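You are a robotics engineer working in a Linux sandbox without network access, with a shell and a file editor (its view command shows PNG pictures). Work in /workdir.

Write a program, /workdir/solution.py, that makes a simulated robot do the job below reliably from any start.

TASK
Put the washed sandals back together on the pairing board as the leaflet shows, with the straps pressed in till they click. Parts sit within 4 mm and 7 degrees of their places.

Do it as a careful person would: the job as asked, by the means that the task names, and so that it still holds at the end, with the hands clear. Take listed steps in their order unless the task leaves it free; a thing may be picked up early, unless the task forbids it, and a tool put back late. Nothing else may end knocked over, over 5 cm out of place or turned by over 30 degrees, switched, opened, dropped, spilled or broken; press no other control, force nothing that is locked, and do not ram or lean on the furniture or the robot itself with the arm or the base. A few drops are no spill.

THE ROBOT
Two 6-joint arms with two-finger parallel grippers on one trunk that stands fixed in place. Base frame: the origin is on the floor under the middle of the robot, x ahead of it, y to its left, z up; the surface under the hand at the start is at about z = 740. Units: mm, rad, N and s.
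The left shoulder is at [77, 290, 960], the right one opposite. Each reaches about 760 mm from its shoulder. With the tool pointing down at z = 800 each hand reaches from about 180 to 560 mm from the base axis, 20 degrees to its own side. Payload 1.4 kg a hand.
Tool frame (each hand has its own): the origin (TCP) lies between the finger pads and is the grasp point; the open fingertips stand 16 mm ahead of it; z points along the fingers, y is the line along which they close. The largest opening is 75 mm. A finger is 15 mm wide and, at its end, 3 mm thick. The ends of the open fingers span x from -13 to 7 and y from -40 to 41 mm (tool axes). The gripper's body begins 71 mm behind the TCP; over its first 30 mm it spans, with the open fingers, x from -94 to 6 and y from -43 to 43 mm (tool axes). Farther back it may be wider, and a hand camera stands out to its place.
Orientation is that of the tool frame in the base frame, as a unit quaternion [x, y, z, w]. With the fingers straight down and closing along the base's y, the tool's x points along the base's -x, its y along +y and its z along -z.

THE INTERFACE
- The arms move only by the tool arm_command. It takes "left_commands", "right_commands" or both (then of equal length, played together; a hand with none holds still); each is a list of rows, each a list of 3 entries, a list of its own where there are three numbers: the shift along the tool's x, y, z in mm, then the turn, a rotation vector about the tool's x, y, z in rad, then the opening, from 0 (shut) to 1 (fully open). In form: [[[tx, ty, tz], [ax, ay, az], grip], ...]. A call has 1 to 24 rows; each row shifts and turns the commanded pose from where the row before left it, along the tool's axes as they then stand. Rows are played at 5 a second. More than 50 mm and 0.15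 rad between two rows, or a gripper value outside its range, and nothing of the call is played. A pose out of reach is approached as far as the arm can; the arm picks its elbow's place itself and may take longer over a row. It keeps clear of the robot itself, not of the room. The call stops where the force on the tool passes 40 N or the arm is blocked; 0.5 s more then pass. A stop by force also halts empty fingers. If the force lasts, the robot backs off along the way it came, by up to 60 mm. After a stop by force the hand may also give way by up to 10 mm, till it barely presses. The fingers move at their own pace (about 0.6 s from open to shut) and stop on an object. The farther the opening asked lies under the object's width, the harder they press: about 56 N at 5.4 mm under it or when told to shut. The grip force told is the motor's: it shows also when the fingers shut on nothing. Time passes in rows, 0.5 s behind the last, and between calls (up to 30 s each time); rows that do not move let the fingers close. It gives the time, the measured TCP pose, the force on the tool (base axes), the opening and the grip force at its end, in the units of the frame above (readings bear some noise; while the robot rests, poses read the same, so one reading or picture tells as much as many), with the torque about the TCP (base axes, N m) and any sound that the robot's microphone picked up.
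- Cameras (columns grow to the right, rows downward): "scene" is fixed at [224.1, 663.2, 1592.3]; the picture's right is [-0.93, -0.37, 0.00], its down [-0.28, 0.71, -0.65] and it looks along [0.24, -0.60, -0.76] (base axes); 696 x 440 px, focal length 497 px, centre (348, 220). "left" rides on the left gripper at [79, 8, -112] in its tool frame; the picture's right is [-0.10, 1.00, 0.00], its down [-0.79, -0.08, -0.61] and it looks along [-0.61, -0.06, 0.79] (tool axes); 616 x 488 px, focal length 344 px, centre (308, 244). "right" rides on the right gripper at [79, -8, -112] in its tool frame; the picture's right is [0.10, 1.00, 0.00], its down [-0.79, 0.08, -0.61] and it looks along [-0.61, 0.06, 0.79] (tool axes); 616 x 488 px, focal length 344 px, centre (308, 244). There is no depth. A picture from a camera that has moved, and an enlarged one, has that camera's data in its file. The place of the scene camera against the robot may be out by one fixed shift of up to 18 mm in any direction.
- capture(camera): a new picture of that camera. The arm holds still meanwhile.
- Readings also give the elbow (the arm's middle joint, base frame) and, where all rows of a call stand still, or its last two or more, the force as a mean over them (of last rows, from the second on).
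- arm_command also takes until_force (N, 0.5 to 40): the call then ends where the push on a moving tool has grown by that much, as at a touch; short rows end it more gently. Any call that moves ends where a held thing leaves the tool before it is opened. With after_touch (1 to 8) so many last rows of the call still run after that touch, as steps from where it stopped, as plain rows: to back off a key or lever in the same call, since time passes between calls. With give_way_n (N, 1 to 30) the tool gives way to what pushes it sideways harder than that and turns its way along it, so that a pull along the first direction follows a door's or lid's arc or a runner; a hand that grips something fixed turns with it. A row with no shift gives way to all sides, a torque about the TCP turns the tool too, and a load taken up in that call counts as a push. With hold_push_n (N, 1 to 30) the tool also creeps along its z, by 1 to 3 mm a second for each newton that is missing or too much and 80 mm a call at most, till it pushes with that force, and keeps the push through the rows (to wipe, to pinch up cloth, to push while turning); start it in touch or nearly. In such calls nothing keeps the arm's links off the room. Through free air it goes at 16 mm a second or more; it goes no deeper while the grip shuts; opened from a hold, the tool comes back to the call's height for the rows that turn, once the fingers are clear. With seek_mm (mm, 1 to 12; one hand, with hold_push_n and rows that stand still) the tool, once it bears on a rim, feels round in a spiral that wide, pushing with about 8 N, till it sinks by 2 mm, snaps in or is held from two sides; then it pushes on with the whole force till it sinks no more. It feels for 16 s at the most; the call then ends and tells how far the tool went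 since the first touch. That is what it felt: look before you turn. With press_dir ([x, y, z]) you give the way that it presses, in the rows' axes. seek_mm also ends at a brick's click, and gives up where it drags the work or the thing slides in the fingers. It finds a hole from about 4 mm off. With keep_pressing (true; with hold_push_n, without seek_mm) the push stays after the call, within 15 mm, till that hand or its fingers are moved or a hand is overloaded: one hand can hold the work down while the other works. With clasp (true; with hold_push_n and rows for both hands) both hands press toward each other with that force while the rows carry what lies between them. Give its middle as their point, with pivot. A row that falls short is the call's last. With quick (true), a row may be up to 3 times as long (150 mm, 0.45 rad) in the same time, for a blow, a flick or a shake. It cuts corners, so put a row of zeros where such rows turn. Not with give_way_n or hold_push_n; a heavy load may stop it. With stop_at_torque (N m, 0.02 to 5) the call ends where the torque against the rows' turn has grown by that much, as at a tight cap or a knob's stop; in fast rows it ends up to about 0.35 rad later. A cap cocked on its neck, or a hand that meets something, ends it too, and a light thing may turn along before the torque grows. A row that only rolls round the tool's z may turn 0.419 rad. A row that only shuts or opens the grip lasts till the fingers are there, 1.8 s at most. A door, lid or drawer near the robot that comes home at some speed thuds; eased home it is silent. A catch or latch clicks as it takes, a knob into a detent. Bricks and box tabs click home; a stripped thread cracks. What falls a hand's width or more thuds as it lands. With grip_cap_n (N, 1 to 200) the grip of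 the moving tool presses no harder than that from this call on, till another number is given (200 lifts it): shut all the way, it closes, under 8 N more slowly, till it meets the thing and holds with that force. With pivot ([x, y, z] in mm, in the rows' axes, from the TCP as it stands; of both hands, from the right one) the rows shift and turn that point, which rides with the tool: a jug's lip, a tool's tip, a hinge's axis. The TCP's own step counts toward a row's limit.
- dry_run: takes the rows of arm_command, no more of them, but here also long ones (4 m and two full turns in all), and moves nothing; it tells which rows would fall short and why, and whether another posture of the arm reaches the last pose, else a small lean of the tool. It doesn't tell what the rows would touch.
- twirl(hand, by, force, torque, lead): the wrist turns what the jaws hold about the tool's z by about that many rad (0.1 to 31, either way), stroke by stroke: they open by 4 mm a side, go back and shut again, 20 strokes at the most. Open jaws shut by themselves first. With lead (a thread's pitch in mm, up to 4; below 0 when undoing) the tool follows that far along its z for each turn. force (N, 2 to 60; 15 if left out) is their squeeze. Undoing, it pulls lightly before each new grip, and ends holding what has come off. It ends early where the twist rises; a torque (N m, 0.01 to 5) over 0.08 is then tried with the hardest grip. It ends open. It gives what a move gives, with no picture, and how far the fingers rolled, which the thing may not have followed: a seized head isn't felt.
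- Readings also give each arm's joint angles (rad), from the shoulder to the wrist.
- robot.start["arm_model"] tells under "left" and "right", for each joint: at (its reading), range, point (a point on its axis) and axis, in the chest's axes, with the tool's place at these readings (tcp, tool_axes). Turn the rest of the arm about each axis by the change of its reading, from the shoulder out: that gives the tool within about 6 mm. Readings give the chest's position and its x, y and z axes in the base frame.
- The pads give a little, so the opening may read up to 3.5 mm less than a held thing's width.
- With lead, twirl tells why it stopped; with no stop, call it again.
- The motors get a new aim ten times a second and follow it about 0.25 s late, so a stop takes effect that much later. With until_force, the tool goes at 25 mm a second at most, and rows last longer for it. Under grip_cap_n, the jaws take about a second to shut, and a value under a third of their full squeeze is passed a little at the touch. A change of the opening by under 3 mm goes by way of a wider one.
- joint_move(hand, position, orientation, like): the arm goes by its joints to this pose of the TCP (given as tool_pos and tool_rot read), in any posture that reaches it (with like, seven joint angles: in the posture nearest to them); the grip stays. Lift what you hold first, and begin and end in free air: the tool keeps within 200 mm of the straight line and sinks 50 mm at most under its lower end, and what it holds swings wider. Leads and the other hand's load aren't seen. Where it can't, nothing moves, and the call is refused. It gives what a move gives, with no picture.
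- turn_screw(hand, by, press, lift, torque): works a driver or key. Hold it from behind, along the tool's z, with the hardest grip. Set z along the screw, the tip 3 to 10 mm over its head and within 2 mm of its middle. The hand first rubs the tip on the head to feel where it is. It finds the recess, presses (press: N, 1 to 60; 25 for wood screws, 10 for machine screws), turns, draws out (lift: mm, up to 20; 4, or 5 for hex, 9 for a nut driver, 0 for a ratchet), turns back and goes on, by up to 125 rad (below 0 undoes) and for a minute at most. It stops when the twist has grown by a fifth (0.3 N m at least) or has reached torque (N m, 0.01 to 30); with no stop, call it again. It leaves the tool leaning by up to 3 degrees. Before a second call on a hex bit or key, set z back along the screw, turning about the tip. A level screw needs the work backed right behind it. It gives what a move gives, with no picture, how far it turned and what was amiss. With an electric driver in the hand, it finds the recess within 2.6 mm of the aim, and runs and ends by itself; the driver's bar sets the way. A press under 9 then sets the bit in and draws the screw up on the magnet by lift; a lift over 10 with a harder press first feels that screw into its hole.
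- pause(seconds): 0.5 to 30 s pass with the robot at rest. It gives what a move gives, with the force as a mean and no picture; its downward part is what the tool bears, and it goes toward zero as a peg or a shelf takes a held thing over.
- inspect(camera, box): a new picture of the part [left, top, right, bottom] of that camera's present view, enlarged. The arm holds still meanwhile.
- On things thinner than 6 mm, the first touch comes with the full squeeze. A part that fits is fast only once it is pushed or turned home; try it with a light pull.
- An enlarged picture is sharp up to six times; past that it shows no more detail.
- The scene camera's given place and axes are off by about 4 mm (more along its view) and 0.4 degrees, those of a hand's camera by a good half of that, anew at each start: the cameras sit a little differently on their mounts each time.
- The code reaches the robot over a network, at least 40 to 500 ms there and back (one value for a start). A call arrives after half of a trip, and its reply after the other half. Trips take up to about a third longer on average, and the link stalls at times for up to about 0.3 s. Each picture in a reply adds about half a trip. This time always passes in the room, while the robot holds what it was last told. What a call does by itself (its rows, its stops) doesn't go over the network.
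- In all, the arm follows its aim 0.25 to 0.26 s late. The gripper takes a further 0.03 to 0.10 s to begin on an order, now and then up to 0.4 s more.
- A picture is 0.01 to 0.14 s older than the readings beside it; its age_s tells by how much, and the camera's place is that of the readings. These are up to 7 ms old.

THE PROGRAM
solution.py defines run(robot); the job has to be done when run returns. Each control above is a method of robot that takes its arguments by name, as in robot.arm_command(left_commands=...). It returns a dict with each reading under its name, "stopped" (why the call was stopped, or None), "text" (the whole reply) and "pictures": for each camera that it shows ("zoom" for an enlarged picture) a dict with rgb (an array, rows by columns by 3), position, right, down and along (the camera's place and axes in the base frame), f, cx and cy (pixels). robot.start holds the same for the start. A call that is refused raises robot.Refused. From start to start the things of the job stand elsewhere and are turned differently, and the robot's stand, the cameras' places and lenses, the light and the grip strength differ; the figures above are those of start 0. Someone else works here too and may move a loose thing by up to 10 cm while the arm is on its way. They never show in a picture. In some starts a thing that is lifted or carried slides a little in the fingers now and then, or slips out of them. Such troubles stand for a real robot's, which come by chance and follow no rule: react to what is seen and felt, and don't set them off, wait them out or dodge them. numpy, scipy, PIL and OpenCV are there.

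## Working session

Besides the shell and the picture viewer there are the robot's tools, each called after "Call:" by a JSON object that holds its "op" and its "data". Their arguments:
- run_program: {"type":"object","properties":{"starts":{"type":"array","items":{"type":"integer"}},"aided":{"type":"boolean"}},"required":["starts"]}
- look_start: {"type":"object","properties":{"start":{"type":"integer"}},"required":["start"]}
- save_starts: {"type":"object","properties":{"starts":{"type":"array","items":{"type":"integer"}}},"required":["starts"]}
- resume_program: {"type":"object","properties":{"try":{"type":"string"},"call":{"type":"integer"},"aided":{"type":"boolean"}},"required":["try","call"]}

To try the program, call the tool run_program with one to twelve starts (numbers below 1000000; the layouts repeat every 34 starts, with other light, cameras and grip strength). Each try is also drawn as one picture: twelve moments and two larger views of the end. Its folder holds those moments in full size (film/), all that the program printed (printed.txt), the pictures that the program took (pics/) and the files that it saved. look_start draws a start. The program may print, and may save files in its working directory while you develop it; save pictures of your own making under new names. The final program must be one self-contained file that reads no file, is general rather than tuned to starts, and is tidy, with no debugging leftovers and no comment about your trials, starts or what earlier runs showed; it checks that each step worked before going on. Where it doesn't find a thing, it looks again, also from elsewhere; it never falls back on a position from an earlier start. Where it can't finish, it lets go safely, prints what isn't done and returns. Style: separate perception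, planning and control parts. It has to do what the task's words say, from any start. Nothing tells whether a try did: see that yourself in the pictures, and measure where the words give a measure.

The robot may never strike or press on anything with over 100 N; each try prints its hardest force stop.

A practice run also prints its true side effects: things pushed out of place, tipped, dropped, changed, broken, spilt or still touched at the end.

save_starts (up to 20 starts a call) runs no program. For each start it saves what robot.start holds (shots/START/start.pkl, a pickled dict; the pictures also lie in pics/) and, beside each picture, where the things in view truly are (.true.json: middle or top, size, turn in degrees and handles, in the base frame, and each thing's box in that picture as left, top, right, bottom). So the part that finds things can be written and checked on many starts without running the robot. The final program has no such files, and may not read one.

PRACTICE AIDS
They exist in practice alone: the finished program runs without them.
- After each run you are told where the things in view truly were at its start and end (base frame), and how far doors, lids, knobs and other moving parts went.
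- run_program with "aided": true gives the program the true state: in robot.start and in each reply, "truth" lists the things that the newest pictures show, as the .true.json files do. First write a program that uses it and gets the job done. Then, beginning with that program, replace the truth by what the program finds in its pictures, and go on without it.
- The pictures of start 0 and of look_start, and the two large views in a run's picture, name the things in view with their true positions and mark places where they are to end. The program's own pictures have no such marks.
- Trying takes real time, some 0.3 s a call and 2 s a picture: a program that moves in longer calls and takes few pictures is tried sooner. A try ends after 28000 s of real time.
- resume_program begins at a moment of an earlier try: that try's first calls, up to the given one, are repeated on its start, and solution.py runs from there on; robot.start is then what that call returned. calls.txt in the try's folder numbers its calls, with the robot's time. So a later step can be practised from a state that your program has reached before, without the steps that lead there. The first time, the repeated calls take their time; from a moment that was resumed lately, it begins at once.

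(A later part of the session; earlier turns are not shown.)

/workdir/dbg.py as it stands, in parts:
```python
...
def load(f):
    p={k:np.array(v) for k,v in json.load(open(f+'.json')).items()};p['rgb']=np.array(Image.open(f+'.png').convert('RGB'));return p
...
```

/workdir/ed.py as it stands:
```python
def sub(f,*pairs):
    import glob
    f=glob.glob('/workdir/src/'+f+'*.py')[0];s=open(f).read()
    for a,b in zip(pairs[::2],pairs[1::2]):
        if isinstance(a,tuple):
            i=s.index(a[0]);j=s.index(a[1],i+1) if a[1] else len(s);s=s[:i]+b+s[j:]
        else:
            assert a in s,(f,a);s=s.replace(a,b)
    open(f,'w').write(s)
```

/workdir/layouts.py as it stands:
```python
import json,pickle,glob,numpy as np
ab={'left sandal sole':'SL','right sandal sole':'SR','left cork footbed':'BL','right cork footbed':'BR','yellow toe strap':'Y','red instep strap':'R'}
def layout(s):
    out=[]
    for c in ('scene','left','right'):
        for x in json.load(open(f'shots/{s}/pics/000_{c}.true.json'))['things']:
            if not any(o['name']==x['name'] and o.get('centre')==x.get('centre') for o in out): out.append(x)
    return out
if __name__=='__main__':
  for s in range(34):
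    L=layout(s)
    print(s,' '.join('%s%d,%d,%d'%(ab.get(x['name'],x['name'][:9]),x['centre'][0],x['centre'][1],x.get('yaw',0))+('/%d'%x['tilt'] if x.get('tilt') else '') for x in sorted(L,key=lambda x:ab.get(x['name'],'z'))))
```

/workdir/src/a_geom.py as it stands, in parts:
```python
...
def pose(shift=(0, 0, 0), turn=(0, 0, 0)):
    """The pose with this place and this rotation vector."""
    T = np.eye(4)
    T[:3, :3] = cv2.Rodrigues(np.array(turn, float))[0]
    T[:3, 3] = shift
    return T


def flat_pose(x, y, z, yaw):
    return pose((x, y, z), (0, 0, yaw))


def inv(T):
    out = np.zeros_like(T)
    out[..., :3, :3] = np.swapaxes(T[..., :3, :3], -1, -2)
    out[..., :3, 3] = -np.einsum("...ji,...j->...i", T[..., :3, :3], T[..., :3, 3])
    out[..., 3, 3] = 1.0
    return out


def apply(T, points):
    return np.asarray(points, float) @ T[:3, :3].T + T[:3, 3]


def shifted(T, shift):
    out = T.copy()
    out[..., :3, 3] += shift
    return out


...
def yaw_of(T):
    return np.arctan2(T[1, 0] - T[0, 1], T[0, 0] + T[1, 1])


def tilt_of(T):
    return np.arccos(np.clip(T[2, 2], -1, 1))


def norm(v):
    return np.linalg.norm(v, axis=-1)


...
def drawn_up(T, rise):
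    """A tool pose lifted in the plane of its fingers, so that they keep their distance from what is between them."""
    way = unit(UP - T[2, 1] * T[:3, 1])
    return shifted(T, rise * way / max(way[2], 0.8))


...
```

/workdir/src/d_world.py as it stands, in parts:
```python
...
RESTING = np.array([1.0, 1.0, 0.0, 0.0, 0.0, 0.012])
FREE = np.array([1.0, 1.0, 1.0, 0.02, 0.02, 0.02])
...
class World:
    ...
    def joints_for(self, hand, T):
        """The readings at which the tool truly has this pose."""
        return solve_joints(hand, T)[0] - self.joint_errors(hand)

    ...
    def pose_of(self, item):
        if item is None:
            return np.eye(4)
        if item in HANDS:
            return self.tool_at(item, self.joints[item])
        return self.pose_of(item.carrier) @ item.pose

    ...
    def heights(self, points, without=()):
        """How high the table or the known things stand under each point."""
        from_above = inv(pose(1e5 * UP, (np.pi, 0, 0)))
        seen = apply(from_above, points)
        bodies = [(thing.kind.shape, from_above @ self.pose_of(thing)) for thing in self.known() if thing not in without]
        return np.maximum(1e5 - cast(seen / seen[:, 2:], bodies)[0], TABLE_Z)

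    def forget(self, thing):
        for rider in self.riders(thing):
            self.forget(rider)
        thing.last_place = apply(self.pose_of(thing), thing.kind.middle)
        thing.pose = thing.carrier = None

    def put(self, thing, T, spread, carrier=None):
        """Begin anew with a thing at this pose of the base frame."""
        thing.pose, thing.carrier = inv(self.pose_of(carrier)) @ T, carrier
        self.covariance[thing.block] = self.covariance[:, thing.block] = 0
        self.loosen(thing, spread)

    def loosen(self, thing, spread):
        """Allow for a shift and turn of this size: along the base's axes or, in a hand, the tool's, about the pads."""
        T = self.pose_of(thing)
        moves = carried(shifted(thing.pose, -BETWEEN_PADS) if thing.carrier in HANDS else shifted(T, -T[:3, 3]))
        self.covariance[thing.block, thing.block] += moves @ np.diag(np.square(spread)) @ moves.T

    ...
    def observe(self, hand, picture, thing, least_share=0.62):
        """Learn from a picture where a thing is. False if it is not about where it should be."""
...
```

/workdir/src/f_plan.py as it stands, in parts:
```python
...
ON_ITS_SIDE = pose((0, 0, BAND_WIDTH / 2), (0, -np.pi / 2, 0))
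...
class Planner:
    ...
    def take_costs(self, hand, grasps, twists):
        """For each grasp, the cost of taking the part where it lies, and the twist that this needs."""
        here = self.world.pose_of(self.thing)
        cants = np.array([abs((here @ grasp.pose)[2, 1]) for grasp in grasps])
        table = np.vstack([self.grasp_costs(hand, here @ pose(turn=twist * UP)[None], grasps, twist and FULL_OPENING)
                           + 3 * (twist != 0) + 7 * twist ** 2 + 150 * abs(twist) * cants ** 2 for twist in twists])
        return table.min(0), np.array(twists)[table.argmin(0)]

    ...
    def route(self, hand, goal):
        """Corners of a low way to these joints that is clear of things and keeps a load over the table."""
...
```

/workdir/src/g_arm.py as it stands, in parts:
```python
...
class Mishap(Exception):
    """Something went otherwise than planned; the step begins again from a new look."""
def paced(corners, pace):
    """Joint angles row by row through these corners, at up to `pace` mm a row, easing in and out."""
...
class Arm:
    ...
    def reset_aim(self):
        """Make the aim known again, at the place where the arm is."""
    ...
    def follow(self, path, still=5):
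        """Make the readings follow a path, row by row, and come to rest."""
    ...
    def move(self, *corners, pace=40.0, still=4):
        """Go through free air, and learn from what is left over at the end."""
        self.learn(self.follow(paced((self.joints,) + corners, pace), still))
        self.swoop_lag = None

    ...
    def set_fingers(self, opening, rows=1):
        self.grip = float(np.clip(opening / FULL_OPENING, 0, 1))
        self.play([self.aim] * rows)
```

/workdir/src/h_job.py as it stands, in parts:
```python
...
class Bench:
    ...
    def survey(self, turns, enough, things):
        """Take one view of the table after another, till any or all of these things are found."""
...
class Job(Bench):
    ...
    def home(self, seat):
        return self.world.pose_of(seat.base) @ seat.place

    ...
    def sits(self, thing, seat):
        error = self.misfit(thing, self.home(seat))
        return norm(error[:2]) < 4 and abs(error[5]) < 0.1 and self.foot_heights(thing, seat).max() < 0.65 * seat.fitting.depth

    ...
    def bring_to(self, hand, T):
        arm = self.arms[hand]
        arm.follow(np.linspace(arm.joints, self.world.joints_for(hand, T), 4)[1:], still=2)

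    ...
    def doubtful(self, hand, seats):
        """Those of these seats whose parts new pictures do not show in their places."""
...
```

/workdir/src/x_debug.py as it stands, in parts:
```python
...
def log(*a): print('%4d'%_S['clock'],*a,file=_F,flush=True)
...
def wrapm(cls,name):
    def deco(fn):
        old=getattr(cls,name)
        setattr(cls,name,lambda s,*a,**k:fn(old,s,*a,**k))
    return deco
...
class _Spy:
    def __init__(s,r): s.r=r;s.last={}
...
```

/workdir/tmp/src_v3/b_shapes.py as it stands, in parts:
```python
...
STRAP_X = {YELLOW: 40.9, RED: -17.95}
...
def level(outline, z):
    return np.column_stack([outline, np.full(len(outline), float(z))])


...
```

```bash
cd /workdir && grep ' r ' runs/026_start62/moves.txt | awk '$1>400 && $1<490' | sed 's/ \+/ /g; s/>move>follow//' | cut -c1-170; grep -E "^ *4[2-8][0-9] {1,3}[A-Za-z]" runs/026_start62/log.txt
```

```text
424.5 r travel [ 26 7 -12 11 -12 33] xyz [ 411. -152.8 834.4] d [-1.5 9.4 0.7] F [-2 -2 1] elb 1.84 room 0.51 sag [-2 -3 1 -5 -1 1]
428.8 r pick>reach_round>follow [14 2 14 13 -9 18] xyz [ 404.6 -159.5 778.5] d [-8.4 -0.6 -3. ] F [0 0 1] elb 1.87 room 0.58 sag [ 3 -7 1 0 -1 6]
432.7 r pick>reach_round>follow [16 6 11 12 15 19] xyz [ 400.5 -158.7 782.2] d [-9.8 3.7 -5.5] F [0 0 1] elb 1.91 room 0.58 sag [ 3 -7 1 0 -1 6]
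434.9 r advance>pick>set_fingers [16 6 10 12 15 19] xyz [ 400.4 -158.8 782. ] d [-9.7 3.8 -5.3] F [0 0 4] elb 1.98 room 0.60 sag [ 3 -7 1 0 -1 6]
437.6 r pick [ 16 -42 -13 26 12 20] xyz [ 401.8 -157.2 822.8] d [ 0.6 10.3 16.1] F [ 1 0 -2] elb 1.90 room 0.60 sag [ 3 -7 1 0 -1 6]
445.8 r travel [ 7 -16 43 -30 4 9] xyz [602.7 -16.6 831.1] d [-5. 3.4 -2.8] F [-4 -2 1] elb 0.84 room 0.59 sag [ 3 -10 1 4 -1 6]
450.4 r dip_in>line_up>swoop [ 8 0 36 -34 13 9] xyz [604.5 -10.4 821.4] d [-6.3 4.7 -8.4] F [-1 -1 1] elb 0.90 room 0.65 sag [ 6 -15 6 -1 -1 9]
454.9 r dip_in>line_up>swoop [ 7 -3 40 -33 12 9] xyz [602.3 -5.9 819.8] d [-7.2 3.6 -8.3] F [0 0 1] elb 1.02 room 0.75 sag [ 6 -15 6 -1 -1 9]
457.4 r press_strap>dip_in>dip [ 8 5 39 -30 12 11] xyz [601.6 -6.8 814. ] d [ -9. 3.4 -13. ] F [0 2 2] elb 1.09 room 0.78 sag [ 6 -15 6 -1 -1 9]
459.8 r bring_home>bring_to>follow [ 4 -6 52 -46 5 16] xyz [602.3 -7.8 807. ] d [-6.6 1.1 -9.7] F [1 0 4] elb 1.09 room 0.79 sag [ 6 -15 6 -1 -1 9]
461.3 r strap>press_till_click>push_down [ 5 21 69 4 -16 20] xyz [601.9 -8.3 805.1] d [-24.1 -9.3 -37.6] F [-1 0 7] elb 1.12 room 0.79 sag [ 6 -15 6 -1 -1 9]
462.9 r strap>press_till_click>push_down [ 5 42 79 44 -27 24] xyz [601.5 -8.5 803.4] d [-38.2 -17.6 -56.8] F [-2 0 9] elb 1.13 room 0.79 sag [ 6 -15 6 -1 -1 9]
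464.5 r ess_strap>press_till_click>relax [ 7 -10 8 -1 -5 12] xyz [602.7 -7.7 807.5] d [-2.4 2.8 2.8] F [-4 -1 2] elb 1.07 room 0.79 sag [ 6 -15 6 -1 -1 9]
466.4 r put_in>withdraw>relax [ 6 -15 10 -11 -1 16] xyz [602.3 -8.1 807.9] d [-0.9 4. 6.4] F [-3 0 0] elb 1.07 room 0.79 sag [ 6 -15 6 -1 -1 9]
467.8 r put_in>withdraw>set_fingers [ 8 -15 10 -11 -1 16] xyz [602.7 -8.9 808. ] d [-1.3 4.8 6.3] F [-1 0 1] elb 1.07 room 0.79 sag [ 6 -15 6 -1 -1 9]
470.4 r withdraw [ 11 -70 22 -14 -1 16] xyz [593.2 -12. 852.3] d [-0.3 7.3 34. ] F [ 0 0 -1] elb 1.04 room 0.78 sag [ 6 -15 6 -1 -1 9]
471.5 r put_in>withdraw>set_fingers [ 12 -67 23 -14 -1 18] xyz [594. -12.2 854.1] d [-1.1 7.4 32.2] F [ 0 1 -1] elb 1.04 room 0.78 sag [ 6 -20 11 -6 -1 9]
479.9 r park [-10 -41 25 28 -2 10] xyz [ 275.3 -452.1 961.3] d [-12.4 5.9 2.9] F [ 3 -1 1] elb 1.07 room 0.47 sag [ 6 -20 11 -6 -1 9]
 437   in hand [ 1.5  2.6  0.4  0.5 -1.8 -1.1] width 27.4 reaches 2
 445   SLID p77 load Y1 0.88/58 [ 1.9  3.3  1.6  3.5 -2.2 -2.5] 
 462 TOLD right None ['heard: snap']
 464   centred [0.4 0.1 1.6 0.  0.2 0. ]
 471 PUT_IN Y1 True ssDbPP/ [ 0. -0.  0.  0.  0.  0.]
 471 PICK R1 left cost 0.4 final 1 at -0 lean 28 cant 0 tw 0 from 561,480,63 to 533,107,0
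```

```bash
cd /workdir && grep ' r ' runs/026_start65/moves.txt | awk '$1>100 && $1<235' | sed 's/ \+/ /g; s/>move>follow//' | cut -c1-170 | head -24; grep -E "^ *(1[0-9][0-9]|2[0-3][0-9]) {1,3}[A-Za-z]" runs/026_start65/log.txt | cut -c1-150
```

```text
119.1 r travel [ -5 25 8 -28 -29 7] xyz [ 395.5 -205.9 813.7] d [ 1.7 -6.2 -8.7] F [ 1 -1 2] elb 1.97 room 0.50 sag [ 0 0 -1 -2 0 0]
123.5 r pick>reach_round>follow [-16 47 9 -57 -31 -6] xyz [ 396.3 -207.9 766.4] d [ 3.3 -10.4 -14.8] F [-3 0 11] elb 2.10 room 0.88 sag [-3 2 -3 -6 -5 -1]
127.0 r pick>reach_round>follow [-23 61 15 -91 -39 12] xyz [ 396.9 -208.5 766.5] d [ 7. -12.6 -19.4] F [-5 0 16] elb 2.10 room 0.89 sag [-3 2 -3 -6 -5 -1]
130.6 r pick>reach_round>follow [ -30 77 15 -106 -48 16] xyz [ 397. -208.8 766.1] d [ 8.3 -16.5 -23.9] F [-7 0 22] elb 2.10 room 0.89 sag [-3 2 -3 -6 -5 -1]
134.3 r pick>reach_round>follow [ -34 93 15 -125 -64 18] xyz [ 397.2 -209.2 765.5] d [ 10.3 -20.1 -28.1] F [-10 0 24] elb 2.10 room 0.90 sag [-3 2 -3 -6 -5 -1]
138.0 r pick>reach_round>follow [ -38 108 16 -148 -80 20] xyz [ 397.4 -209.4 765.3] d [ 12.6 -23.7 -32.2] F [-11 -1 30] elb 2.10 room 0.91 sag [-3 2 -3 -6 -5 -1]
141.9 r pick>reach_round>follow [ -43 116 21 -175 -95 23] xyz [ 396.6 -210. 763.4] d [ 15.4 -27. -34.8] F [-14 0 32] elb 2.10 room 0.90 sag [-3 2 -3 -6 -5 -1]
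143.4 r free_hands>withdraw>relax [-10 13 -3 -13 -12 0] xyz [ 396.2 -206.4 766.9] d [ 3. -4.8 -3.3] F [-2 -2 5] elb 2.12 room 0.89 sag [-3 2 -3 -6 -5 -1]
144.4 r free_hands>withdraw>set_fingers [-10 13 -3 -13 -12 0] xyz [ 396.1 -206.3 767. ] d [ 3.1 -4.8 -3.3] F [-1 -1 5] elb 2.12 room 0.89 sag [-3 2 -3 -6 -5 -1]
147.0 r withdraw [-10 -21 -17 -2 -12 2] xyz [ 394. -207.2 821.4] d [10.9 -2.2 11.5] F [ 0 0 -2] elb 2.04 room 0.89 sag [-3 2 -3 -6 -5 -1]
147.8 r free_hands>withdraw>set_fingers [-10 -21 -17 -2 -12 2] xyz [ 394.1 -207.1 821.5] d [10.7 -2.3 11.4] F [ 1 -1 -3] elb 2.04 room 0.89 sag [-3 1 -3 -8 -5 -1]
150.7 r travel [-20 25 -26 7 -11 -9] xyz [ 401.6 -207. 813.3] d [ 6.6 -7.8 -2.7] F [-4 0 0] elb 1.91 room 0.91 sag [-3 1 -3 -8 -5 -1]
154.9 r pick>reach_round>follow [-19 42 11 -54 -33 -4] xyz [ 398.5 -209.8 766.8] d [ 3.2 -12.1 -15.6] F [-2 0 10] elb 1.95 room 0.96 sag [-6 2 -5 -8 -9 -1]
158.2 r pick>reach_round>follow [-20 50 13 -38 -30 6] xyz [ 409.2 -210.6 765.9] d [ -3.3 -13.3 -19.1] F [-3 -1 11] elb 1.96 room 0.97 sag [-6 2 -5 -8 -9 -1]
161.5 r pick>reach_round>follow [-21 33 8 -38 -25 -9] xyz [ 400.7 -214.2 755.8] d [ 1.3 -12. -12.3] F [-2 0 7] elb 1.96 room 0.97 sag [-6 2 -5 -8 -9 -1]
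165.0 r pick>reach_round>follow [-21 29 4 -24 -20 -10] xyz [ 404.6 -213.9 757.5] d [ 0.5 -11.4 -10.1] F [0 1 4] elb 1.96 room 0.97 sag [-6 2 -5 -8 -9 -1]
168.4 r pick>reach_round>follow [-19 29 5 -28 -12 -10] xyz [ 403.8 -212.8 760.4] d [ 0.7 -9. -10.4] F [0 0 3] elb 1.95 room 0.97 sag [-6 2 -5 -8 -9 -1]
170.1 r advance>pick>set_fingers [-19 27 4 -23 -14 -8] xyz [ 404. -212.5 759.6] d [ 0.5 -9.3 -9.7] F [-1 1 5] elb 2.00 room 0.98 sag [-6 2 -5 -8 -9 -1]
172.9 r pick [-17 -25 -25 0 -14 -8] xyz [ 400.8 -213.7 802.5] d [14.9 -5.5 13.9] F [ 0 0 -2] elb 1.93 room 0.97 sag [-6 2 -5 -8 -9 -1]
177.3 r travel [-10 28 2 -25 -12 -12] xyz [ 450.1 -105.8 806.4] d [ 3.7 -5.9 -12. ] F [0 0 2] elb 1.44 room 0.76 sag [-6 0 -6 -9 -9 -1]
181.2 r dip_in>line_up>swoop [-22 32 -4 -19 -15 -11] xyz [ 457.4 -101.7 784.9] d [ 5.6 -11.5 -12.2] F [0 1 1] elb 1.48 room 0.74 sag [ -9 2 -8 -10 -13 -1]
185.3 r dip_in>line_up>swoop [-23 28 -4 -20 -12 -11] xyz [ 461.6 -109.3 780.3] d [ 6.3 -10.9 -10.4] F [-2 0 0] elb 1.46 room 0.76 sag [ -9 2 -8 -10 -13 -1]
187.2 r lay_sole>dip_in>dip [-22 38 -6 -17 -15 -11] xyz [ 459. -110.4 772.7] d [ 4. -11.9 -14.4] F [-2 -2 4] elb 1.53 room 0.79 sag [ -9 2 -8 -10 -13 -1]
188.9 r put_in>withdraw>relax [-14 3 -8 -10 -15 -1] xyz [ 458.1 -107.7 773.4] d [ 8.1 -6.1 0.6] F [0 0 1] elb 1.53 room 0.77 sag [ -9 2 -8 -10 -13 -1]
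 107 PUT_IN SL True ssD [ 0.5 -0.2  0.8 -0.1  0.1 -0.1]
 107 PICK SR right cost 1.9 final 1 at -51 lean 25 cant 0 tw 0 from 450,-236,-28 to 507,-109,0
 141 MISHAP p25 the fingers do not get round it
 147 PICK SR right cost 1.7 final 1 at -50 lean 15 cant -0 tw 0 from 452,-237,-28 to 507,-108,0
 172   in hand [ 0.9 -0.1  2.  -0.2 -0.4  0.1] width 54.0 reaches 5
 193 PUT_IN SR True ssD [ 0.4  0.2  1.4  0.   0.2 -0.1]
 193 PICK BL right cost 4.8 final 1 at -21 lean 25 cant 0 tw 26 from 433,-439,-147 to 508,8,0
 209   SLID p41 load BL 0.90/123 [ 6.9  0.1  0.3 -1.3 -0.1 -2.2] 
 209   in hand [ 8.1  0.2  1.6 -1.4  0.4 -2.2] width 45.2 reaches 1
```

```bash
cd /workdir && cp -r src tmp/src_v4 && cat > tmp/e.py <<'E'
from ed import sub
sub('g_','''    def __init__(self, robot, world, hand):
        self.robot, self.world, self.hand = robot, world, hand
''','''    def __init__(self, robot, world, hand, on_stop):
        self.robot, self.world, self.hand, self.on_stop = robot, world, hand, on_stop
''','''                self.reset_aim()
                raise''','''                self.on_stop()
                raise''')
sub('h_','''Arm(robot, self.world, hand) for''','''Arm(robot, self.world, hand, self.reset_aims) for''',
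'''    def planner(self, thing=None):''','''    def reset_aims(self):
        """At the start and after a stop of either arm, the aims of both are unknown."""
        for arm in self.arms.values():
            arm.reset_aim()

    def planner(self, thing=None):''',
'''        for arm in self.arms.values():
            arm.reset_aim()
        self.survey(''','''        self.reset_aims()
        self.survey(''',
'''        slack, short = np.array([2.5, 3.5, 1.6] if thing.kind.flat else [3.5, 3.5, 3.0]), np.zeros(6)
        for attempt in range(6):
            above, goal = (world.joints_for(hand, drawn_up(thing.pose @ grasp, rise)) + short
                           for rise in (16 if attempt else 28, 0))
''','''        slack = np.array([2.5, 3.5, 1.6] if thing.kind.flat else [3.5, 3.5, 3.0])
        short, held_up = np.zeros(6), 12.0
        for attempt in range(6):
            tool = thing.pose @ grasp
            above, goal = (world.joints_for(hand, drawn_up(tool, rise)) + short for rise in (16 + held_up, 0))
''','''            short += 0.7 * np.clip(goal - arm.joints - short, -0.03, 0.03)
''','''            held_up = max(0.0, (world.pose_of(hand) - tool)[2, 3] - 4)
            short += 0.7 * np.clip(world.joints_for(hand, drawn_up(tool, held_up)) - arm.joints, -0.03, 0.03)
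''',
'''        if seat.kind.flat and self.doubtful(hand, [seat]):
''','''        if self.doubtful(hand, [seat if seat.kind.flat else self.sole_seats[seat.side]]):
''',
'''        world = self.world
        for attempt in range(4):
            picture = self.picture(hand)
            world.loosen(seat.part, RESTING)
            if not (world.observe(hand, picture, self.board) and world.observe(hand, picture, seat.part)):
                return
            back = inv(world.pose_of(seat.part)) @ self.home(seat)
            middles = level([(x, 0) for x in STRAP_X.values()], 0)
            if norm((apply(back, middles) - middles)[:, :2]).max() < 1.7 + 0.2 * attempt:
                return
            slide = flat_pose(*back[:2, 3], 0, yaw_of(back))
            self.bring_to(hand, self.home(seat) @ slide @ inv(self.home(seat)) @ world.pose_of(hand))
''','''        world, sole = self.world, seat.part
        for attempt in range(4):
            picture = self.picture(hand)
            if not (world.observe(hand, picture, self.board) and world.track(hand, picture, sole, [RESTING, 3 * FREE])):
                return
            off = apply(inv(self.home(seat)) @ world.pose_of(sole), UNDER_STRAPS) - UNDER_STRAPS
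            if norm(off[:, :2]).max() < 1.7 + 0.2 * attempt and off[:, 2].max() < 3:
                return
            self.bring_to(hand, self.home(seat) @ inv(world.pose_of(sole)) @ world.pose_of(hand))
''','''SLOTS_IN_VIEW =''','''UNDER_STRAPS = level([(x, 0) for x in STRAP_X.values()], 0)
SLOTS_IN_VIEW =''',
'''                world.loosen(sole_seat.part, RESTING)
                world.observe(hand, picture, sole_seat.part)
            for seat in seats:
                if seat.side == side:
                    world.loosen(seat.part, FREE)
                    if not (world.observe(hand, picture, seat.part) and self.sits(seat.part, seat)):
                        left.append(seat)
''','''                world.track(hand, picture, sole_seat.part, [RESTING, 3 * FREE])
            left += [seat for seat in seats if seat.side == side
                     and not (world.track(hand, picture, seat.part, [FREE]) and self.sits(seat.part, seat))]
''')
sub('d_','''        for rider in self.riders(thing):
            self.forget(rider)
        thing.last_place = apply(self.pose_of(thing), thing.kind.middle)
        thing.pose = thing.carrier = None
''','''        """Count a thing as missing. A sole with parts on it would not be known again, so its place is only doubted."""
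        T, riders = self.pose_of(thing), self.riders(thing)
        if riders:
            height = self.heights(apply(T, thing.kind.underside), [thing] + riders).mean()
            self.put(thing, flat_pose(*T[:2, 3], height + 3, yaw_of(T)), 6 * FREE)
        else:
            thing.pose, thing.carrier, thing.last_place = None, None, apply(T, thing.kind.middle)
''','''    def find_mount(''','''    def track(self, hand, picture, thing, spreads):
        """Observe a thing that may have moved, allowing for one spread after another."""
        for spread in spreads:
            self.loosen(thing, spread)
            if self.observe(hand, picture, thing):
                return True
        return False

    def find_mount(''')
sub('f_','''(kind.lying_grasps, ON_ITS_SIDE) if lying else (kind.grasps, np.eye(4))''','''(kind.lying_grasps, ON_ITS_SIDE) if lying else (self.upright_grasps(), np.eye(4))''',
'''    def remoteness(''','''    def upright_grasps(self):
        """A part's own grasps or, for a sole with straps, those of the strap nearest to its middle."""
        straps = [rider for rider in self.world.riders(self.thing) if not rider.kind.flat]
        if not straps:
            return self.thing.kind.grasps
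        strap = min(straps, key=lambda strap: abs(strap.pose[0, 3]))
        return [grasp._replace(pose=strap.pose @ grasp.pose) for grasp in strap.kind.grasps if grasp.seats]

    def remoteness(''')
E
PYTHONPATH=. python3 tmp/e.py; cat mk.sh; cat > tmp/force1.py <<'E'

_done=[]
@wrapm(Job,'centre_sandal')
def _(old,s,h,seat):
    old(s,h,seat);_done.append(1)
    k=int(abs(s.robot.start['left_tool_pos'][0])*10)%2
    if len(_done)==(1,4)[k]:
        a=s.arms[h];T=s.world.pose_of(h);d=np.array([[6,0],[-3,7]][k])
        log('FORCED off',k)
        a.move(s.world.joints_for(h,shifted(T,(0,0,14))),s.world.joints_for(h,shifted(T,(*d,14))),s.world.joints_for(h,shifted(T,(*d,8))),pace=8.)
E
./mk.sh dbg tmp/force1.py; python3 layouts.py | head -40
```

```text
#!/bin/sh
cd /workdir; cat src/[a-h]_*.py > solution.py
[ -n "$1" ] && cat src/x_debug.py >> solution.py
[ -n "$2" ] && cat $2 >> solution.py
python3 -m py_compile solution.py
0 BL493,-397,-46 BR485,338,0 R535,434,-102 R641,-433,150 SL432,232,174 SR542,-225,178 Y374,106,4 Y396,-42,-131
1 BL543,-475,169 BR532,395,6 R716,299,-105 R677,-351,-91 SL563,183,-1 SR517,-303,5 Y395,-30,-34 Y408,-182,174 red scrap540,600,-90
2 BL401,-244,0 BR326,554,80 R471,490,-172 SL476,320,-18 SR418,-105,-13 Y317,126,-161/6 Y261,-14,179 leaflet675,50,-90
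3 BL422,-482,128 BR393,367,20 R675,230,-138 R620,-382,-38 SL406,145,38 SR456,-246,-2 Y299,-198,-1 Y298,-48,-123 leaflet667,-56,-91
4 BL483,-542,13 BR496,263,-15 R396,134,167 R677,-470,-163 SL538,122,-9 SR519,-342,-22 Y384,-95,29 Y362,-254,-12
5 BL541,-352,165 BR570,452,-130 R754,377,142 R766,-285,129 SL531,239,-6 SR560,-209,6 Y418,97,-1 Y415,-12,-22/6 red scrap540,650,-90
6 BL451,-341,167 BR367,426,88 R503,405,-121 R667,-353,172 SL449,226,-16 SR401,-201,-168 Y285,121,162 Y293,-14,167 leaflet669,-5,-89
7 BL506,-457,-145 BR453,387,-129 R622,324,131 R715,-370,99 SL486,164,-3 SR570,-248,27 Y440,70,140/90 Y390,-161,38
8 BL497,-460,-160 BR485,288,174 R728,226,175 R640,-470,163 SL551,111,-172 SR493,-321,-3 Y374,3,26 Y419,-192,-6 red scrap540,550,-90 steel sie445,-735,-90
9 BL466,-307,0 BR418,559,106 R667,413,65 R646,-223,-159 SL491,336,-9 SR480,-125,0 Y494,-41,-85/6 Y348,274,-5 steel sie395,-535,-90 wooden dr540,-535,-90 blue roll573,-535,-90 leaflet721,99,-91
10 BL457,-391,98 BR421,406,177 R658,367,67 R616,-256,155 SL411,275,175 SR392,-175,-25 Y378,113,4/6 Y344,-48,-101 leaflet719,57,-91
11 BL410,-398,-74 BR494,493,106 R645,406,-148 R567,-328,36 SL474,256,173 SR515,-183,-10 Y356,-156,3 Y343,54,24 leaflet715,60,-91
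12 BL531,-355,169 BR459,490,-33 R595,267,-122 R605,-255,65 SL424,289,-38 SR514,-157,176 Y401,18,173 Y482,-263,-99 steel sie445,-585,-90 red drain542,-585,-90 wooden dr590,-585,-90
13 BL461,-384,20 BR494,413,-176 R644,322,105 R669,-221,-4 SL461,265,-2 SR438,-200,-14 Y344,152,-53 Y351,-97,85 steel sie395,-585,-90 red drain492,-585,-90 wooden dr540,-585,-90 blue roll573,-585,-90 leaflet718,-590,-90 leaflet721,50,-90
14 BL465,-437,-80 BR513,465,157 R691,353,99 R392,-199,166 SL581,252,5 SR575,-230,-5 Y426,147,94 Y481,-141,-86/5
15 BL421,-386,154 BR402,425,4 R713,259,0 R573,-215,-98 SL413,227,-170 SR393,-186,-180 Y343,33,-86 Y330,-65,-1 red scrap490,650,-90 leaflet719,-131,-88
16 BL499,-436,2 BR579,277,0 R428,410,-151 R409,-205,-85 SL568,165,-3 SR578,-252,-166 Y405,70,-143 Y385,-111,21 steel sie445,-685,-90 red drain542,-685,-90 wooden dr590,-685,-90 blue roll623,-685,-90 red scrap540,600,-90
17 BL330,-362,-67 BR328,393,-113 R605,336,-66 R482,-494,99 SL436,187,176 SR518,-281,-166 Y290,36,11 Y292,-89,146 leaflet672,55,-90
18 BL367,-510,-103 BR611,279,-176 R480,422,141 R466,-387,16 SL484,161,-3 SR495,-275,4 Y349,200,0 Y329,-173,36 steel sie395,-685,-90 red drain492,-685,-90 wooden dr540,-685,-90 blue roll573,-685,-90 leaflet718,-690,-90
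19 BL417,-514,-118 BR403,360,-81 R644,164,-34 R340,-334,-25 SL426,148,-8 SR511,-310,7 Y338,27,-18 Y358,-144,32 red scrap490,550,-90 leaflet725,-110,-90
20 BL472,-302,-171 BR469,528,17 R550,309,-31 R615,-158,115 SL392,331,146 SR424,-111,-13 Y295,37,-169 Y279,-69,9 leaflet669,100,-90
21 BL438,-521,150 BR490,385,20 R690,290,-24 R642,-362,178 SL458,173,8 SR469,-299,89 Y357,-13,-4 Y348,-306,-176 red scrap490,600,-90
22 BL544,-470,-172 BR546,344,110 R703,230,155 R374,-290,-149 SL546,137,3 SR546,-300,176 Y383,216,145 Y380,-142,175 red scrap540,550,-90
23 BL442,-390,98 BR465,441,29 R624,452,-80 R639,-337,123 SL548,266,-14 SR454,-176,0 Y393,81,160 Y415,-50,-11 steel sie445,-585,-90 red drain542,-585,-90 wooden dr590,-585,-90 blue roll623,-585,-90 leaflet769,50,-90
24 BL429,-423,161 BR450,441,48 R598,358,167 R667,-329,-13 SL480,219,-12 SR522,-240,161 Y341,-80,12 Y336,-214,22 red scrap490,650,-90 leaflet724,7,-90
25 BL440,-463,33 BR312,352,-107 R333,193,53 R287,-246,24 SL495,290,-95 SR430,-275,0 Y517,-197,97 Y283,-96,-29 leaflet668,-41,-88
26 BL450,-404,27 BR456,423,110 R726,294,-61 R730,-343,-68 SL490,211,-6 SR498,-202,-27 Y345,195,171 Y338,-61,-22 leaflet719,0,-90
27 BL364,-368,-154 BR426,481,-91 R277,235,-136 R510,-299,-18 SL430,275,0 SR445,-169,-16 Y297,83,46 Y301,-55,8 steel sie345,-585,-90 red drain442,-585,-90 wooden dr490,-585,-90 blue roll523,-585,-90 leaflet670,64,-90 leaflet668,-590,-90
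28 BL532,-435,16 BR517,366,0 R567,478,63 R416,-311,81 SL511,249,-167 SR552,-212,98 Y399,103,166 Y403,-159,-116 red scrap540,700,-90
29 BL501,-379,112 BR531,418,-149 R643,246,-154 R744,-289,55 SL498,270,-3 SR475,-154,-7 Y380,97,8 Y390,-11,-10 steel sie445,-585,-90 red scrap540,700,-90 red drain542,-585,-90 wooden dr590,-585,-90 blue roll623,-585,-90
30 BL497,-305,87 BR691,407,-179 R499,563,153 R586,-146,-14 SL437,316,10 SR425,-126,-13 Y364,450,-120 Y345,49,10 steel sie395,-535,-90 red drain492,-535,-90 wooden dr540,-535,-90 leaflet718,-540,-90
31 BL433,-439,-147 BR422,368,46 R620,289,-168 R669,-389,-117 SL470,177,1 SR450,-235,-28 Y335,121,-10 Y445,90,92/5 leaflet725,-57,-90
32 BL456,-424,-36 BR442,363,42 R724,258,177 R682,-345,95 SL528,184,3 SR519,-268,-4 Y341,-26,74 Y340,93,-21 steel sie395,-685,-90 red drain492,-685,-90 wooden dr540,-685,-90 blue roll573,-685,-90
33 BL408,-392,9 BR376,461,31 R627,369,-167 R673,-210,-170 SL364,276,-7 SR438,-182,14 Y325,130,178 Y276,8,3 steel sie345,-585,-90 red drain442,-585,-90 wooden dr490,-585,-90 blue roll523,-585,-90 leaflet672,99,-91 leaflet668,-590,-90
```

```bash
cd /workdir && sed -i 's/+ 3 \* (twist != 0)/+ 6 * (twist != 0)/' src/f_plan.py && ./mk.sh dbg tmp/force1.py
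```

```text
(no output)
```

Call:
{"op": "run_program", "data": {"starts": [105,106,112,119,120,125], "aided": true}}

```text
start 105: the program ran to its end; ended at 625 s after 334 calls; force stops 0; side effects: none; picture: runs/027_start105/film.png
truly, at the start (base frame, mm): left sandal sole middle [406.0, 145.0, 748.0], turned 38.0 degrees; left cork footbed middle [422.0, -482.0, 747.0], turned 128.0 degrees; right sandal sole middle [456.0, -246.0, 748.0], turned -2.0 degrees; right cork footbed middle [393.0, 367.0, 747.0], turned 20.0 degrees; yellow toe strap middle [299.0, -198.0, 764.0], turned -1.0 degrees; red instep strap middle [675.0, 230.0, 772.0], turned -138.0 degrees; yellow toe strap middle [298.0, -48.0, 764.0], turned -123.0 degrees; red instep strap middle [620.0, -382.0, 772.0], turned -38.0 degrees; red scrap tray middle [440.0, 600.0, 752.0], turned -90.0 degrees; leaflet middle [669.0, 600.0, 883.0], turned -90.0 degrees; leaflet middle [667.0, -56.0, 883.0], turned -91.0 degrees
truly, at the end (base frame, mm): left sandal sole middle [458.0, 7.0, 760.0], turned 0.0 degrees; left cork footbed middle [458.0, 6.0, 769.0], turned 0.0 degrees; right sandal sole middle [459.0, -108.0, 760.0], turned 0.0 degrees; right cork footbed middle [459.0, -109.0, 769.0], turned 1.0 degrees; yellow toe strap middle [500.0, -108.0, 782.0], turned 0.0 degrees; red instep strap middle [440.0, 7.0, 790.0], turned -180.0 degrees; yellow toe strap middle [499.0, 7.0, 782.0], turned 0.0 degrees; red instep strap middle [441.0, -109.0, 790.0], turned 0.0 degrees; steel sieve middle [345.0, -685.0, 748.0], turned -90.0 degrees; red drain bung middle [442.0, -685.0, 760.0], turned -90.0 degrees; wooden draining board middle [490.0, -685.0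, 748.0], turned -90.0 degrees; blue roller brush middle [523.0, -685.0, 771.0], turned -90.0 degrees; leaflet middle [669.0, 600.0, 883.0], turned -90.0 degrees
right sole: it does not sit in its place
Both sandals are together.

start 106: the program ran to its end; ended at 541 s after 275 calls; force stops 0; side effects: none; picture: runs/027_start106/film.png
truly, at the start (base frame, mm): left sandal sole middle [538.0, 122.0, 748.0], turned -9.0 degrees; left cork footbed middle [483.0, -542.0, 747.0], turned 13.0 degrees; right sandal sole middle [519.0, -342.0, 748.0], turned -22.0 degrees; right cork footbed middle [496.0, 263.0, 747.0], turned -15.0 degrees; yellow toe strap middle [384.0, -95.0, 764.0], turned 29.0 degrees; red instep strap middle [396.0, 134.0, 772.0], turned 167.0 degrees; yellow toe strap middle [362.0, -254.0, 764.0], turned -12.0 degrees; red instep strap middle [677.0, -470.0, 772.0], turned -163.0 degrees; red scrap tray middle [540.0, 550.0, 752.0], turned -90.0 degrees
truly, at the end (base frame, mm): left sandal sole middle [559.0, -43.0, 760.0], turned 0.0 degrees; left cork footbed middle [560.0, -44.0, 769.0], turned -1.0 degrees; right sandal sole middle [556.0, -157.0, 760.0], turned -1.0 degrees; right cork footbed middle [557.0, -156.0, 769.0], turned -1.0 degrees; yellow toe strap middle [600.0, -43.0, 782.0], turned 0.0 degrees; red instep strap middle [541.0, -43.0, 790.0], turned 179.0 degrees; yellow toe strap middle [597.0, -157.0, 782.0], turned -1.0 degrees; red instep strap middle [538.0, -157.0, 790.0], turned 180.0 degrees; steel sieve middle [445.0, -735.0, 748.0], turned -90.0 degrees; red drain bung middle [542.0, -735.0, 760.0], turned -90.0 degrees
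Both sandals are together.

start 112: the program ran to its end; ended at 741 s after 362 calls; force stops 0; side effects: none; picture: runs/027_start112/film.png
truly, at the start (base frame, mm): left sandal sole middle [411.0, 275.0, 748.0], turned 175.0 degrees; left cork footbed middle [457.0, -391.0, 747.0], turned 98.0 degrees; right sandal sole middle [392.0, -175.0, 748.0], turned -25.0 degrees; right cork footbed middle [421.0, 406.0, 747.0], turned 177.0 degrees; yellow toe strap middle [378.0, 113.0, 765.0], turned 4.0 degrees; red instep strap middle [658.0, 367.0, 772.0], turned 67.0 degrees; yellow toe strap middle [344.0, -48.0, 764.0], turned -101.0 degrees; red instep strap middle [616.0, -256.0, 772.0], turned 155.0 degrees; leaflet middle [719.0, 57.0, 883.0], turned -91.0 degrees
truly, at the end (base frame, mm): left sandal sole middle [507.0, 106.0, 760.0], turned 0.0 degrees; left cork footbed middle [506.0, 107.0, 769.0], turned 0.0 degrees; right sandal sole middle [506.0, -9.0, 760.0], turned -1.0 degrees; right cork footbed middle [506.0, -10.0, 769.0], turned -1.0 degrees; yellow toe strap middle [548.0, 106.0, 782.0], turned 0.0 degrees; red instep strap middle [489.0, 106.0, 790.0], turned 0.0 degrees; yellow toe strap middle [547.0, -10.0, 782.0], turned 0.0 degrees; red instep strap middle [488.0, -9.0, 790.0], turned 179.0 degrees; steel sieve middle [395.0, -585.0, 748.0], turned -90.0 degrees; red drain bung middle [492.0, -585.0, 760.0], turned -90.0 degrees; wooden draining board middle [540.0, -585.0, 748.0], turned -90.0 degrees; blue roller brush middle [573.0, -585.0, 771.0], turned -90.0 degrees; red scrap tray middle [490.0, 700.0, 752.0], turned -90.0 degrees
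right footbed: it is not between the fingers
right footbed: the left arm did not get there: stopped in row 12 (left hand): the held thing left the tool; the commanded pose is now the measured one
Both sandals are together.

start 119: the program ran to its end; ended at 660 s after 327 calls; force stops 0; side effects: none; picture: runs/027_start119/film.png
truly, at the start (base frame, mm): left sandal sole middle [436.0, 187.0, 748.0], turned 176.0 degrees; left cork footbed middle [330.0, -362.0, 747.0], turned -67.0 degrees; right sandal sole middle [518.0, -281.0, 748.0], turned -166.0 degrees; right cork footbed middle [328.0, 393.0, 747.0], turned -113.0 degrees; yellow toe strap middle [290.0, 36.0, 764.0], turned 11.0 degrees; red instep strap middle [605.0, 336.0, 772.0], turned -66.0 degrees; yellow toe strap middle [292.0, -89.0, 764.0], turned 146.0 degrees; red instep strap middle [482.0, -494.0, 772.0], turned 99.0 degrees; red scrap tray middle [440.0, 600.0, 752.0], turned -90.0 degrees; leaflet middle [669.0, 600.0, 883.0], turned -90.0 degrees; leaflet middle [672.0, 55.0, 883.0], turned -90.0 degrees
truly, at the end (base frame, mm): left sandal sole middle [460.0, 9.0, 760.0], turned 0.0 degrees; left cork footbed middle [460.0, 9.0, 769.0], turned -1.0 degrees; right sandal sole middle [458.0, -109.0, 760.0], turned 0.0 degrees; right cork footbed middle [457.0, -109.0, 769.0], turned 0.0 degrees; yellow toe strap middle [501.0, 9.0, 782.0], turned -1.0 degrees; red instep strap middle [442.0, 9.0, 790.0], turned 180.0 degrees; yellow toe strap middle [498.0, -109.0, 782.0], turned -180.0 degrees; red instep strap middle [439.0, -109.0, 790.0], turned 180.0 degrees; red scrap tray middle [440.0, 600.0, 752.0], turned -90.0 degrees; steel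 sieve middle [345.0, -685.0, 748.0], turned -90.0 degrees; red drain bung middle [442.0, -685.0, 760.0], turned -90.0 degrees; wooden draining board middle [490.0, -685.0, 748.0], turned -90.0 degrees; blue roller brush middle [523.0, -685.0, 771.0], turned -90.0 degrees; leaflet middle [669.0, 600.0, 883.0], turned -90.0 degrees
Both sandals are together.

start 120: the program ran to its end; ended at 575 s after 296 calls; force stops 0; side effects: none; picture: runs/027_start120/film.png
truly, at the start (base frame, mm): left sandal sole middle [484.0, 161.0, 748.0], turned -3.0 degrees; left cork footbed middle [367.0, -510.0, 747.0], turned -103.0 degrees; right sandal sole middle [495.0, -275.0, 748.0], turned 4.0 degrees; right cork footbed middle [611.0, 279.0, 747.0], turned -176.0 degrees; yellow toe strap middle [349.0, 200.0, 764.0], turned 0.0 degrees; red instep strap middle [480.0, 422.0, 772.0], turned 141.0 degrees; yellow toe strap middle [329.0, -173.0, 764.0], turned 36.0 degrees; red instep strap middle [466.0, -387.0, 772.0], turned 16.0 degrees; red scrap tray middle [490.0, 600.0, 752.0], turned -90.0 degrees; leaflet middle [717.0, -44.0, 883.0], turned -92.0 degrees
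truly, at the end (base frame, mm): left sandal sole middle [509.0, 7.0, 760.0], turned 0.0 degrees; left cork footbed middle [510.0, 7.0, 769.0], turned 0.0 degrees; right sandal sole middle [509.0, -108.0, 760.0], turned 0.0 degrees; right cork footbed middle [509.0, -107.0, 769.0], turned 0.0 degrees; yellow toe strap middle [549.0, 7.0, 782.0], turned -1.0 degrees; red instep strap middle [490.0, 7.0, 790.0], turned 0.0 degrees; yellow toe strap middle [549.0, -108.0, 782.0], turned 180.0 degrees; red instep strap middle [491.0, -108.0, 790.0], turned 179.0 degrees; steel sieve middle [395.0, -685.0, 748.0], turned -90.0 degrees; red drain bung middle [492.0, -685.0, 760.0], turned -90.0 degrees; wooden draining board middle [540.0, -685.0, 748.0], turned -90.0 degrees; blue roller brush middle [573.0, -685.0, 771.0], turned -90.0 degrees
right sole: it does not sit in its place
Both sandals are together.

start 125: the program ran to its end; ended at 677 s after 318 calls; force stops 0; side effects: none; picture: runs/027_start125/film.png
truly, at the start (base frame, mm): left sandal sole middle [548.0, 266.0, 748.0], turned -14.0 degrees; left cork footbed middle [442.0, -390.0, 747.0], turned 98.0 degrees; right sandal sole middle [454.0, -176.0, 748.0], turned 0.0 degrees; right cork footbed middle [465.0, 441.0, 747.0], turned 29.0 degrees; yellow toe strap middle [393.0, 81.0, 764.0], turned 160.0 degrees; red instep strap middle [624.0, 452.0, 772.0], turned -80.0 degrees; yellow toe strap middle [415.0, -50.0, 764.0], turned -11.0 degrees; red instep strap middle [639.0, -337.0, 772.0], turned 123.0 degrees
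truly, at the end (base frame, mm): left sandal sole middle [559.0, 109.0, 760.0], turned 0.0 degrees; left cork footbed middle [559.0, 109.0, 769.0], turned 0.0 degrees; right sandal sole middle [559.0, -8.0, 760.0], turned 0.0 degrees; right cork footbed middle [560.0, -8.0, 769.0], turned 0.0 degrees; yellow toe strap middle [600.0, 109.0, 782.0], turned 180.0 degrees; red instep strap middle [541.0, 109.0, 790.0], turned -179.0 degrees; yellow toe strap middle [600.0, -8.0, 782.0], turned 0.0 degrees; red instep strap middle [541.0, -8.0, 790.0], turned 179.0 degrees; steel sieve middle [445.0, -585.0, 748.0], turned -90.0 degrees; red drain bung middle [542.0, -585.0, 760.0], turned -90.0 degrees; wooden draining board middle [590.0, -585.0, 748.0], turned -90.0 degrees; red scrap tray middle [540.0, 700.0, 752.0], turned -90.0 degrees; blue roller brush middle [623.0, -585.0, 771.0], turned -90.0 degrees
right sole: it is not where it was seen before
Both sandals are together.
```

```bash
cd /workdir && for d in runs/027*; do echo == $d; grep -E '^ *[0-9]+ {1,5}[A-Za-z]' $d/log.txt | grep -v -E ' p[0-9]+ (line_up|dip_in|pressed)|drag' | grep -A9 FORCED | cut -c1-120; grep drag $d/log.txt | sed 's/.*sag//' | awk '{gsub(/[\[\]]/," "); printf "%d/%d/%d ", $1,$2,$3}'; echo; done
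```

```text
== runs/027_start105
 515 FORCED off 1
 532     sits SL [-0.2 -1.2  1.5  0.4 -0.2  0.2]
 532     sits BL [-1.1 -0.9  0.6 -1.4  0.8  0.3]
 532     sits Y2 [ 0.3  0.  -0.6 -0.6  0.2 -0.4]
 532     sits R2 [ 0.5  0.2 -0.3 -0.6  0.2  0.1]
 532   SITS NOT SR [-5.5  3.8  5.1  1.8  2.2 -0.4]
 532     sits BR [-1.5  0.2  1.   1.8  0.8  0.3]
 532     sits Y1 [-0.2 -0.   0.1  0.4  0.6  0.1]
 532     sits R1 [ 0.2  0.   0.4  0.6  0.4 -0.1]
 545   SITS NOT SR [-5.7  4.4  5.1  2.2  2.7 -0.4]
0/-5/-1 0/-4/0 0/-5/-2 2/-3/-4 0/-5/4 1/-7/6 2/-2/-4 0/-6/4 1/-9/0 
== runs/027_start106
 515 FORCED off 1
 531     sits SL [ 0.4 -1.1  1.3  0.1 -0.  -0.3]
 531     sits BL [ 0.2 -0.7 -0.  -0.9  0.2 -0.1]
 531     sits Y1 [ 0.   0.  -0.  -0.   0.3  0.4]
 531     sits R1 [ 0.4  0.3 -0.2 -0.2  0.2 -0.3]
 531     sits SR [-2.6  1.2  1.  -0.2 -0.3 -0.5]
 531     sits BR [-0.   1.1  0.8  2.   0.8 -0.5]
 531     sits Y2 [-0.1 -0.1  0.  -0.   0.4 -0.2]
 531     sits R2 [ 0.4 -0.2 -0.1  0.3  0.4  0.2]
 531 CHECK views 3 empty []
0/-3/-4 -1/-4/0 0/-3/-2 1/-1/-2 1/0/-5 0/2/-7 1/1/-6 0/3/-10 
== runs/027_start112
 706 FORCED off 1
 730     sits SL [-1.9 -1.8  1.5  0.1  0.  -0.1]
 730     sits BL [-1.2  0.5  0.  -0.8  0.3  0.3]
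 730     sits Y2 [ 0.1  0.2 -0.1  0.2  0.2  0.1]
 730     sits R1 [ 0.4  0.2 -0.2 -0.2  0.2  0.1]
 730     sits SR [-2.4 -0.6  1.3 -0.2 -0.1 -0.5]
 730     sits BR [-1.  -0.4  0.9  1.1  0.6 -0.3]
 730     sits Y1 [ 0.2 -0.2 -0.1  0.1  0.3  0.2]
 730     sits R2 [ 0.3 -0.2 -0.   0.2  0.2 -0.4]
 730 CHECK views 3 empty []
-1/-6/0 0/-1/-5 -1/-4/0 -3/-2/0 0/-2/-2 0/1/-12 1/-5/0 0/2/-9 2/0/0 
== runs/027_start119
 422 FORCED off 0
 432     sits SL [ 1.7  0.7  0.8 -0.1  0.  -0.8]
 432 PUT_IN Y2 True sssDbP/ [ 0. -0.  0.  0. -0. -0.]
 445    p77 found R2 [ 485.7 -496.6  771.6] yaw 100 tilt 0 share 0.91
 445 PICK Y1 right cost 0.1 final 1 at -0 lean 14 cant 0 tw 0 from 298,-91,146 to 502,-109,-180
 461   in hand [ 0.2 -0.8  2.3 -0.4 -0.3  0.2] width 27.2 reaches 1
 481 TOLD right None ['heard: snap']
 485   centred [-1.  -0.2  1.3 -0.   0.2  0.1]
 491     sits SR [-1.  -0.4  1.   0.2 -0.  -0. ]
 491 PUT_IN Y1 True ssDbP/b [ 0.  0. -0.  0.  0. -0.]
2/-2/-7 0/-1/-8 -2/0/-6 -1/-1/-9 0/-6/0 0/0/-9 2/-5/4 0/-1/-5 
== runs/027_start120
 481 FORCED off 1
 497     sits SL [-0.  -0.7  1.2  0.1 -0.  -0.1]
 497     sits BL [ 0.4 -0.7  0.2 -0.7  0.3  0.1]
 497     sits Y1 [-0.1  0.  -0.1 -0.2  0.5 -0.6]
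 497     sits R1 [ 0.4  0.2 -0.  -0.2  0.1  0.4]
 497   SITS NOT SR [-6.1  2.6  4.7  1.3  2.2 -0.1]
 497     sits BR [-0.9  1.1  0.3  1.3  0.4 -0.1]
 497     sits Y2 [ 0.  -0.   0.1  0.2  0.4 -0.1]
 497     sits R2 [ 0.1 -0.   0.5  0.3  0.3 -0.5]
 509   SITS NOT SR [-6.2  3.6  4.6  1.6  2.6 -0.1]
0/-1/-6 0/-3/-4 0/-4/-3 -1/1/-12 -2/0/-7 1/-5/-2 -1/-2/-6 0/-4/1 1/-10/2 
== runs/027_start125
 382 FORCED off 0
 393     sits SL [-1.5  1.9  0.6  0.   0.2  0.4]
 393 PUT_IN Y2 True ssDbP/ [ 0.  0. -0. -0.  0.  0.]
 393 PICK Y1 right cost 2.9 final 1 at 0 lean 35 cant -15 tw 0 from 419,-59,168 to 601,-21,179
 419   in hand [-0.9  0.9 -2.1  0.5  0.5 -0.7] width 27.5 reaches 1
 432   SLID p75 load Y1 0.84/88 [-2.7  0.3  0.8  0.6  3.9  0.1] 
 443 TOLD right None ['heard: snap']
 447   centred [ 0.6 -0.8  1.5  0.2  0.1  0.1]
 455     sits SR [-0.  -1.6  1.  -0.1 -0.4  0.3]
 455 PUT_IN Y1 True ssDb/b [ 0.  0. -0.  0.  0.  0.]
1/-4/-2 1/-4/0 0/-5/4 1/-4/-1 1/-3/2 0/-7/2 0/-6/11 0/-5/0 
```

```bash
cd /workdir && cat > tmp/force2.py <<'E'

_done=[]
@wrapm(Bench,'travel')
def _(old,s,h,joints,load=None):
    if load is not None and not load.kind.flat and load not in _done and load.kind not in [d.kind for d in _done] and tilt_of(s.world.pose_of(load))<.5:
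        _done.append(load);r=np.random.default_rng(int(abs(s.robot.start['left_tool_pos'][0])*10)+len(_done))
        a=s.arms[h];path=paced([a.joints]+s.planner(load).route(h,joints),30.);k=int(len(path)*r.uniform(.25,.75))
        a.follow(path[:k],still=1);a.grip=.6;a.follow(path[k:k+4],still=1);a.set_fingers(0,3);log('FORCED drop',short(load),s.world.pose_of(load)[:3,3])
        raise Mishap('forced drop')
    old(s,h,joints,load)
E
./mk.sh dbg tmp/force2.py
```

```text
(no output)
```

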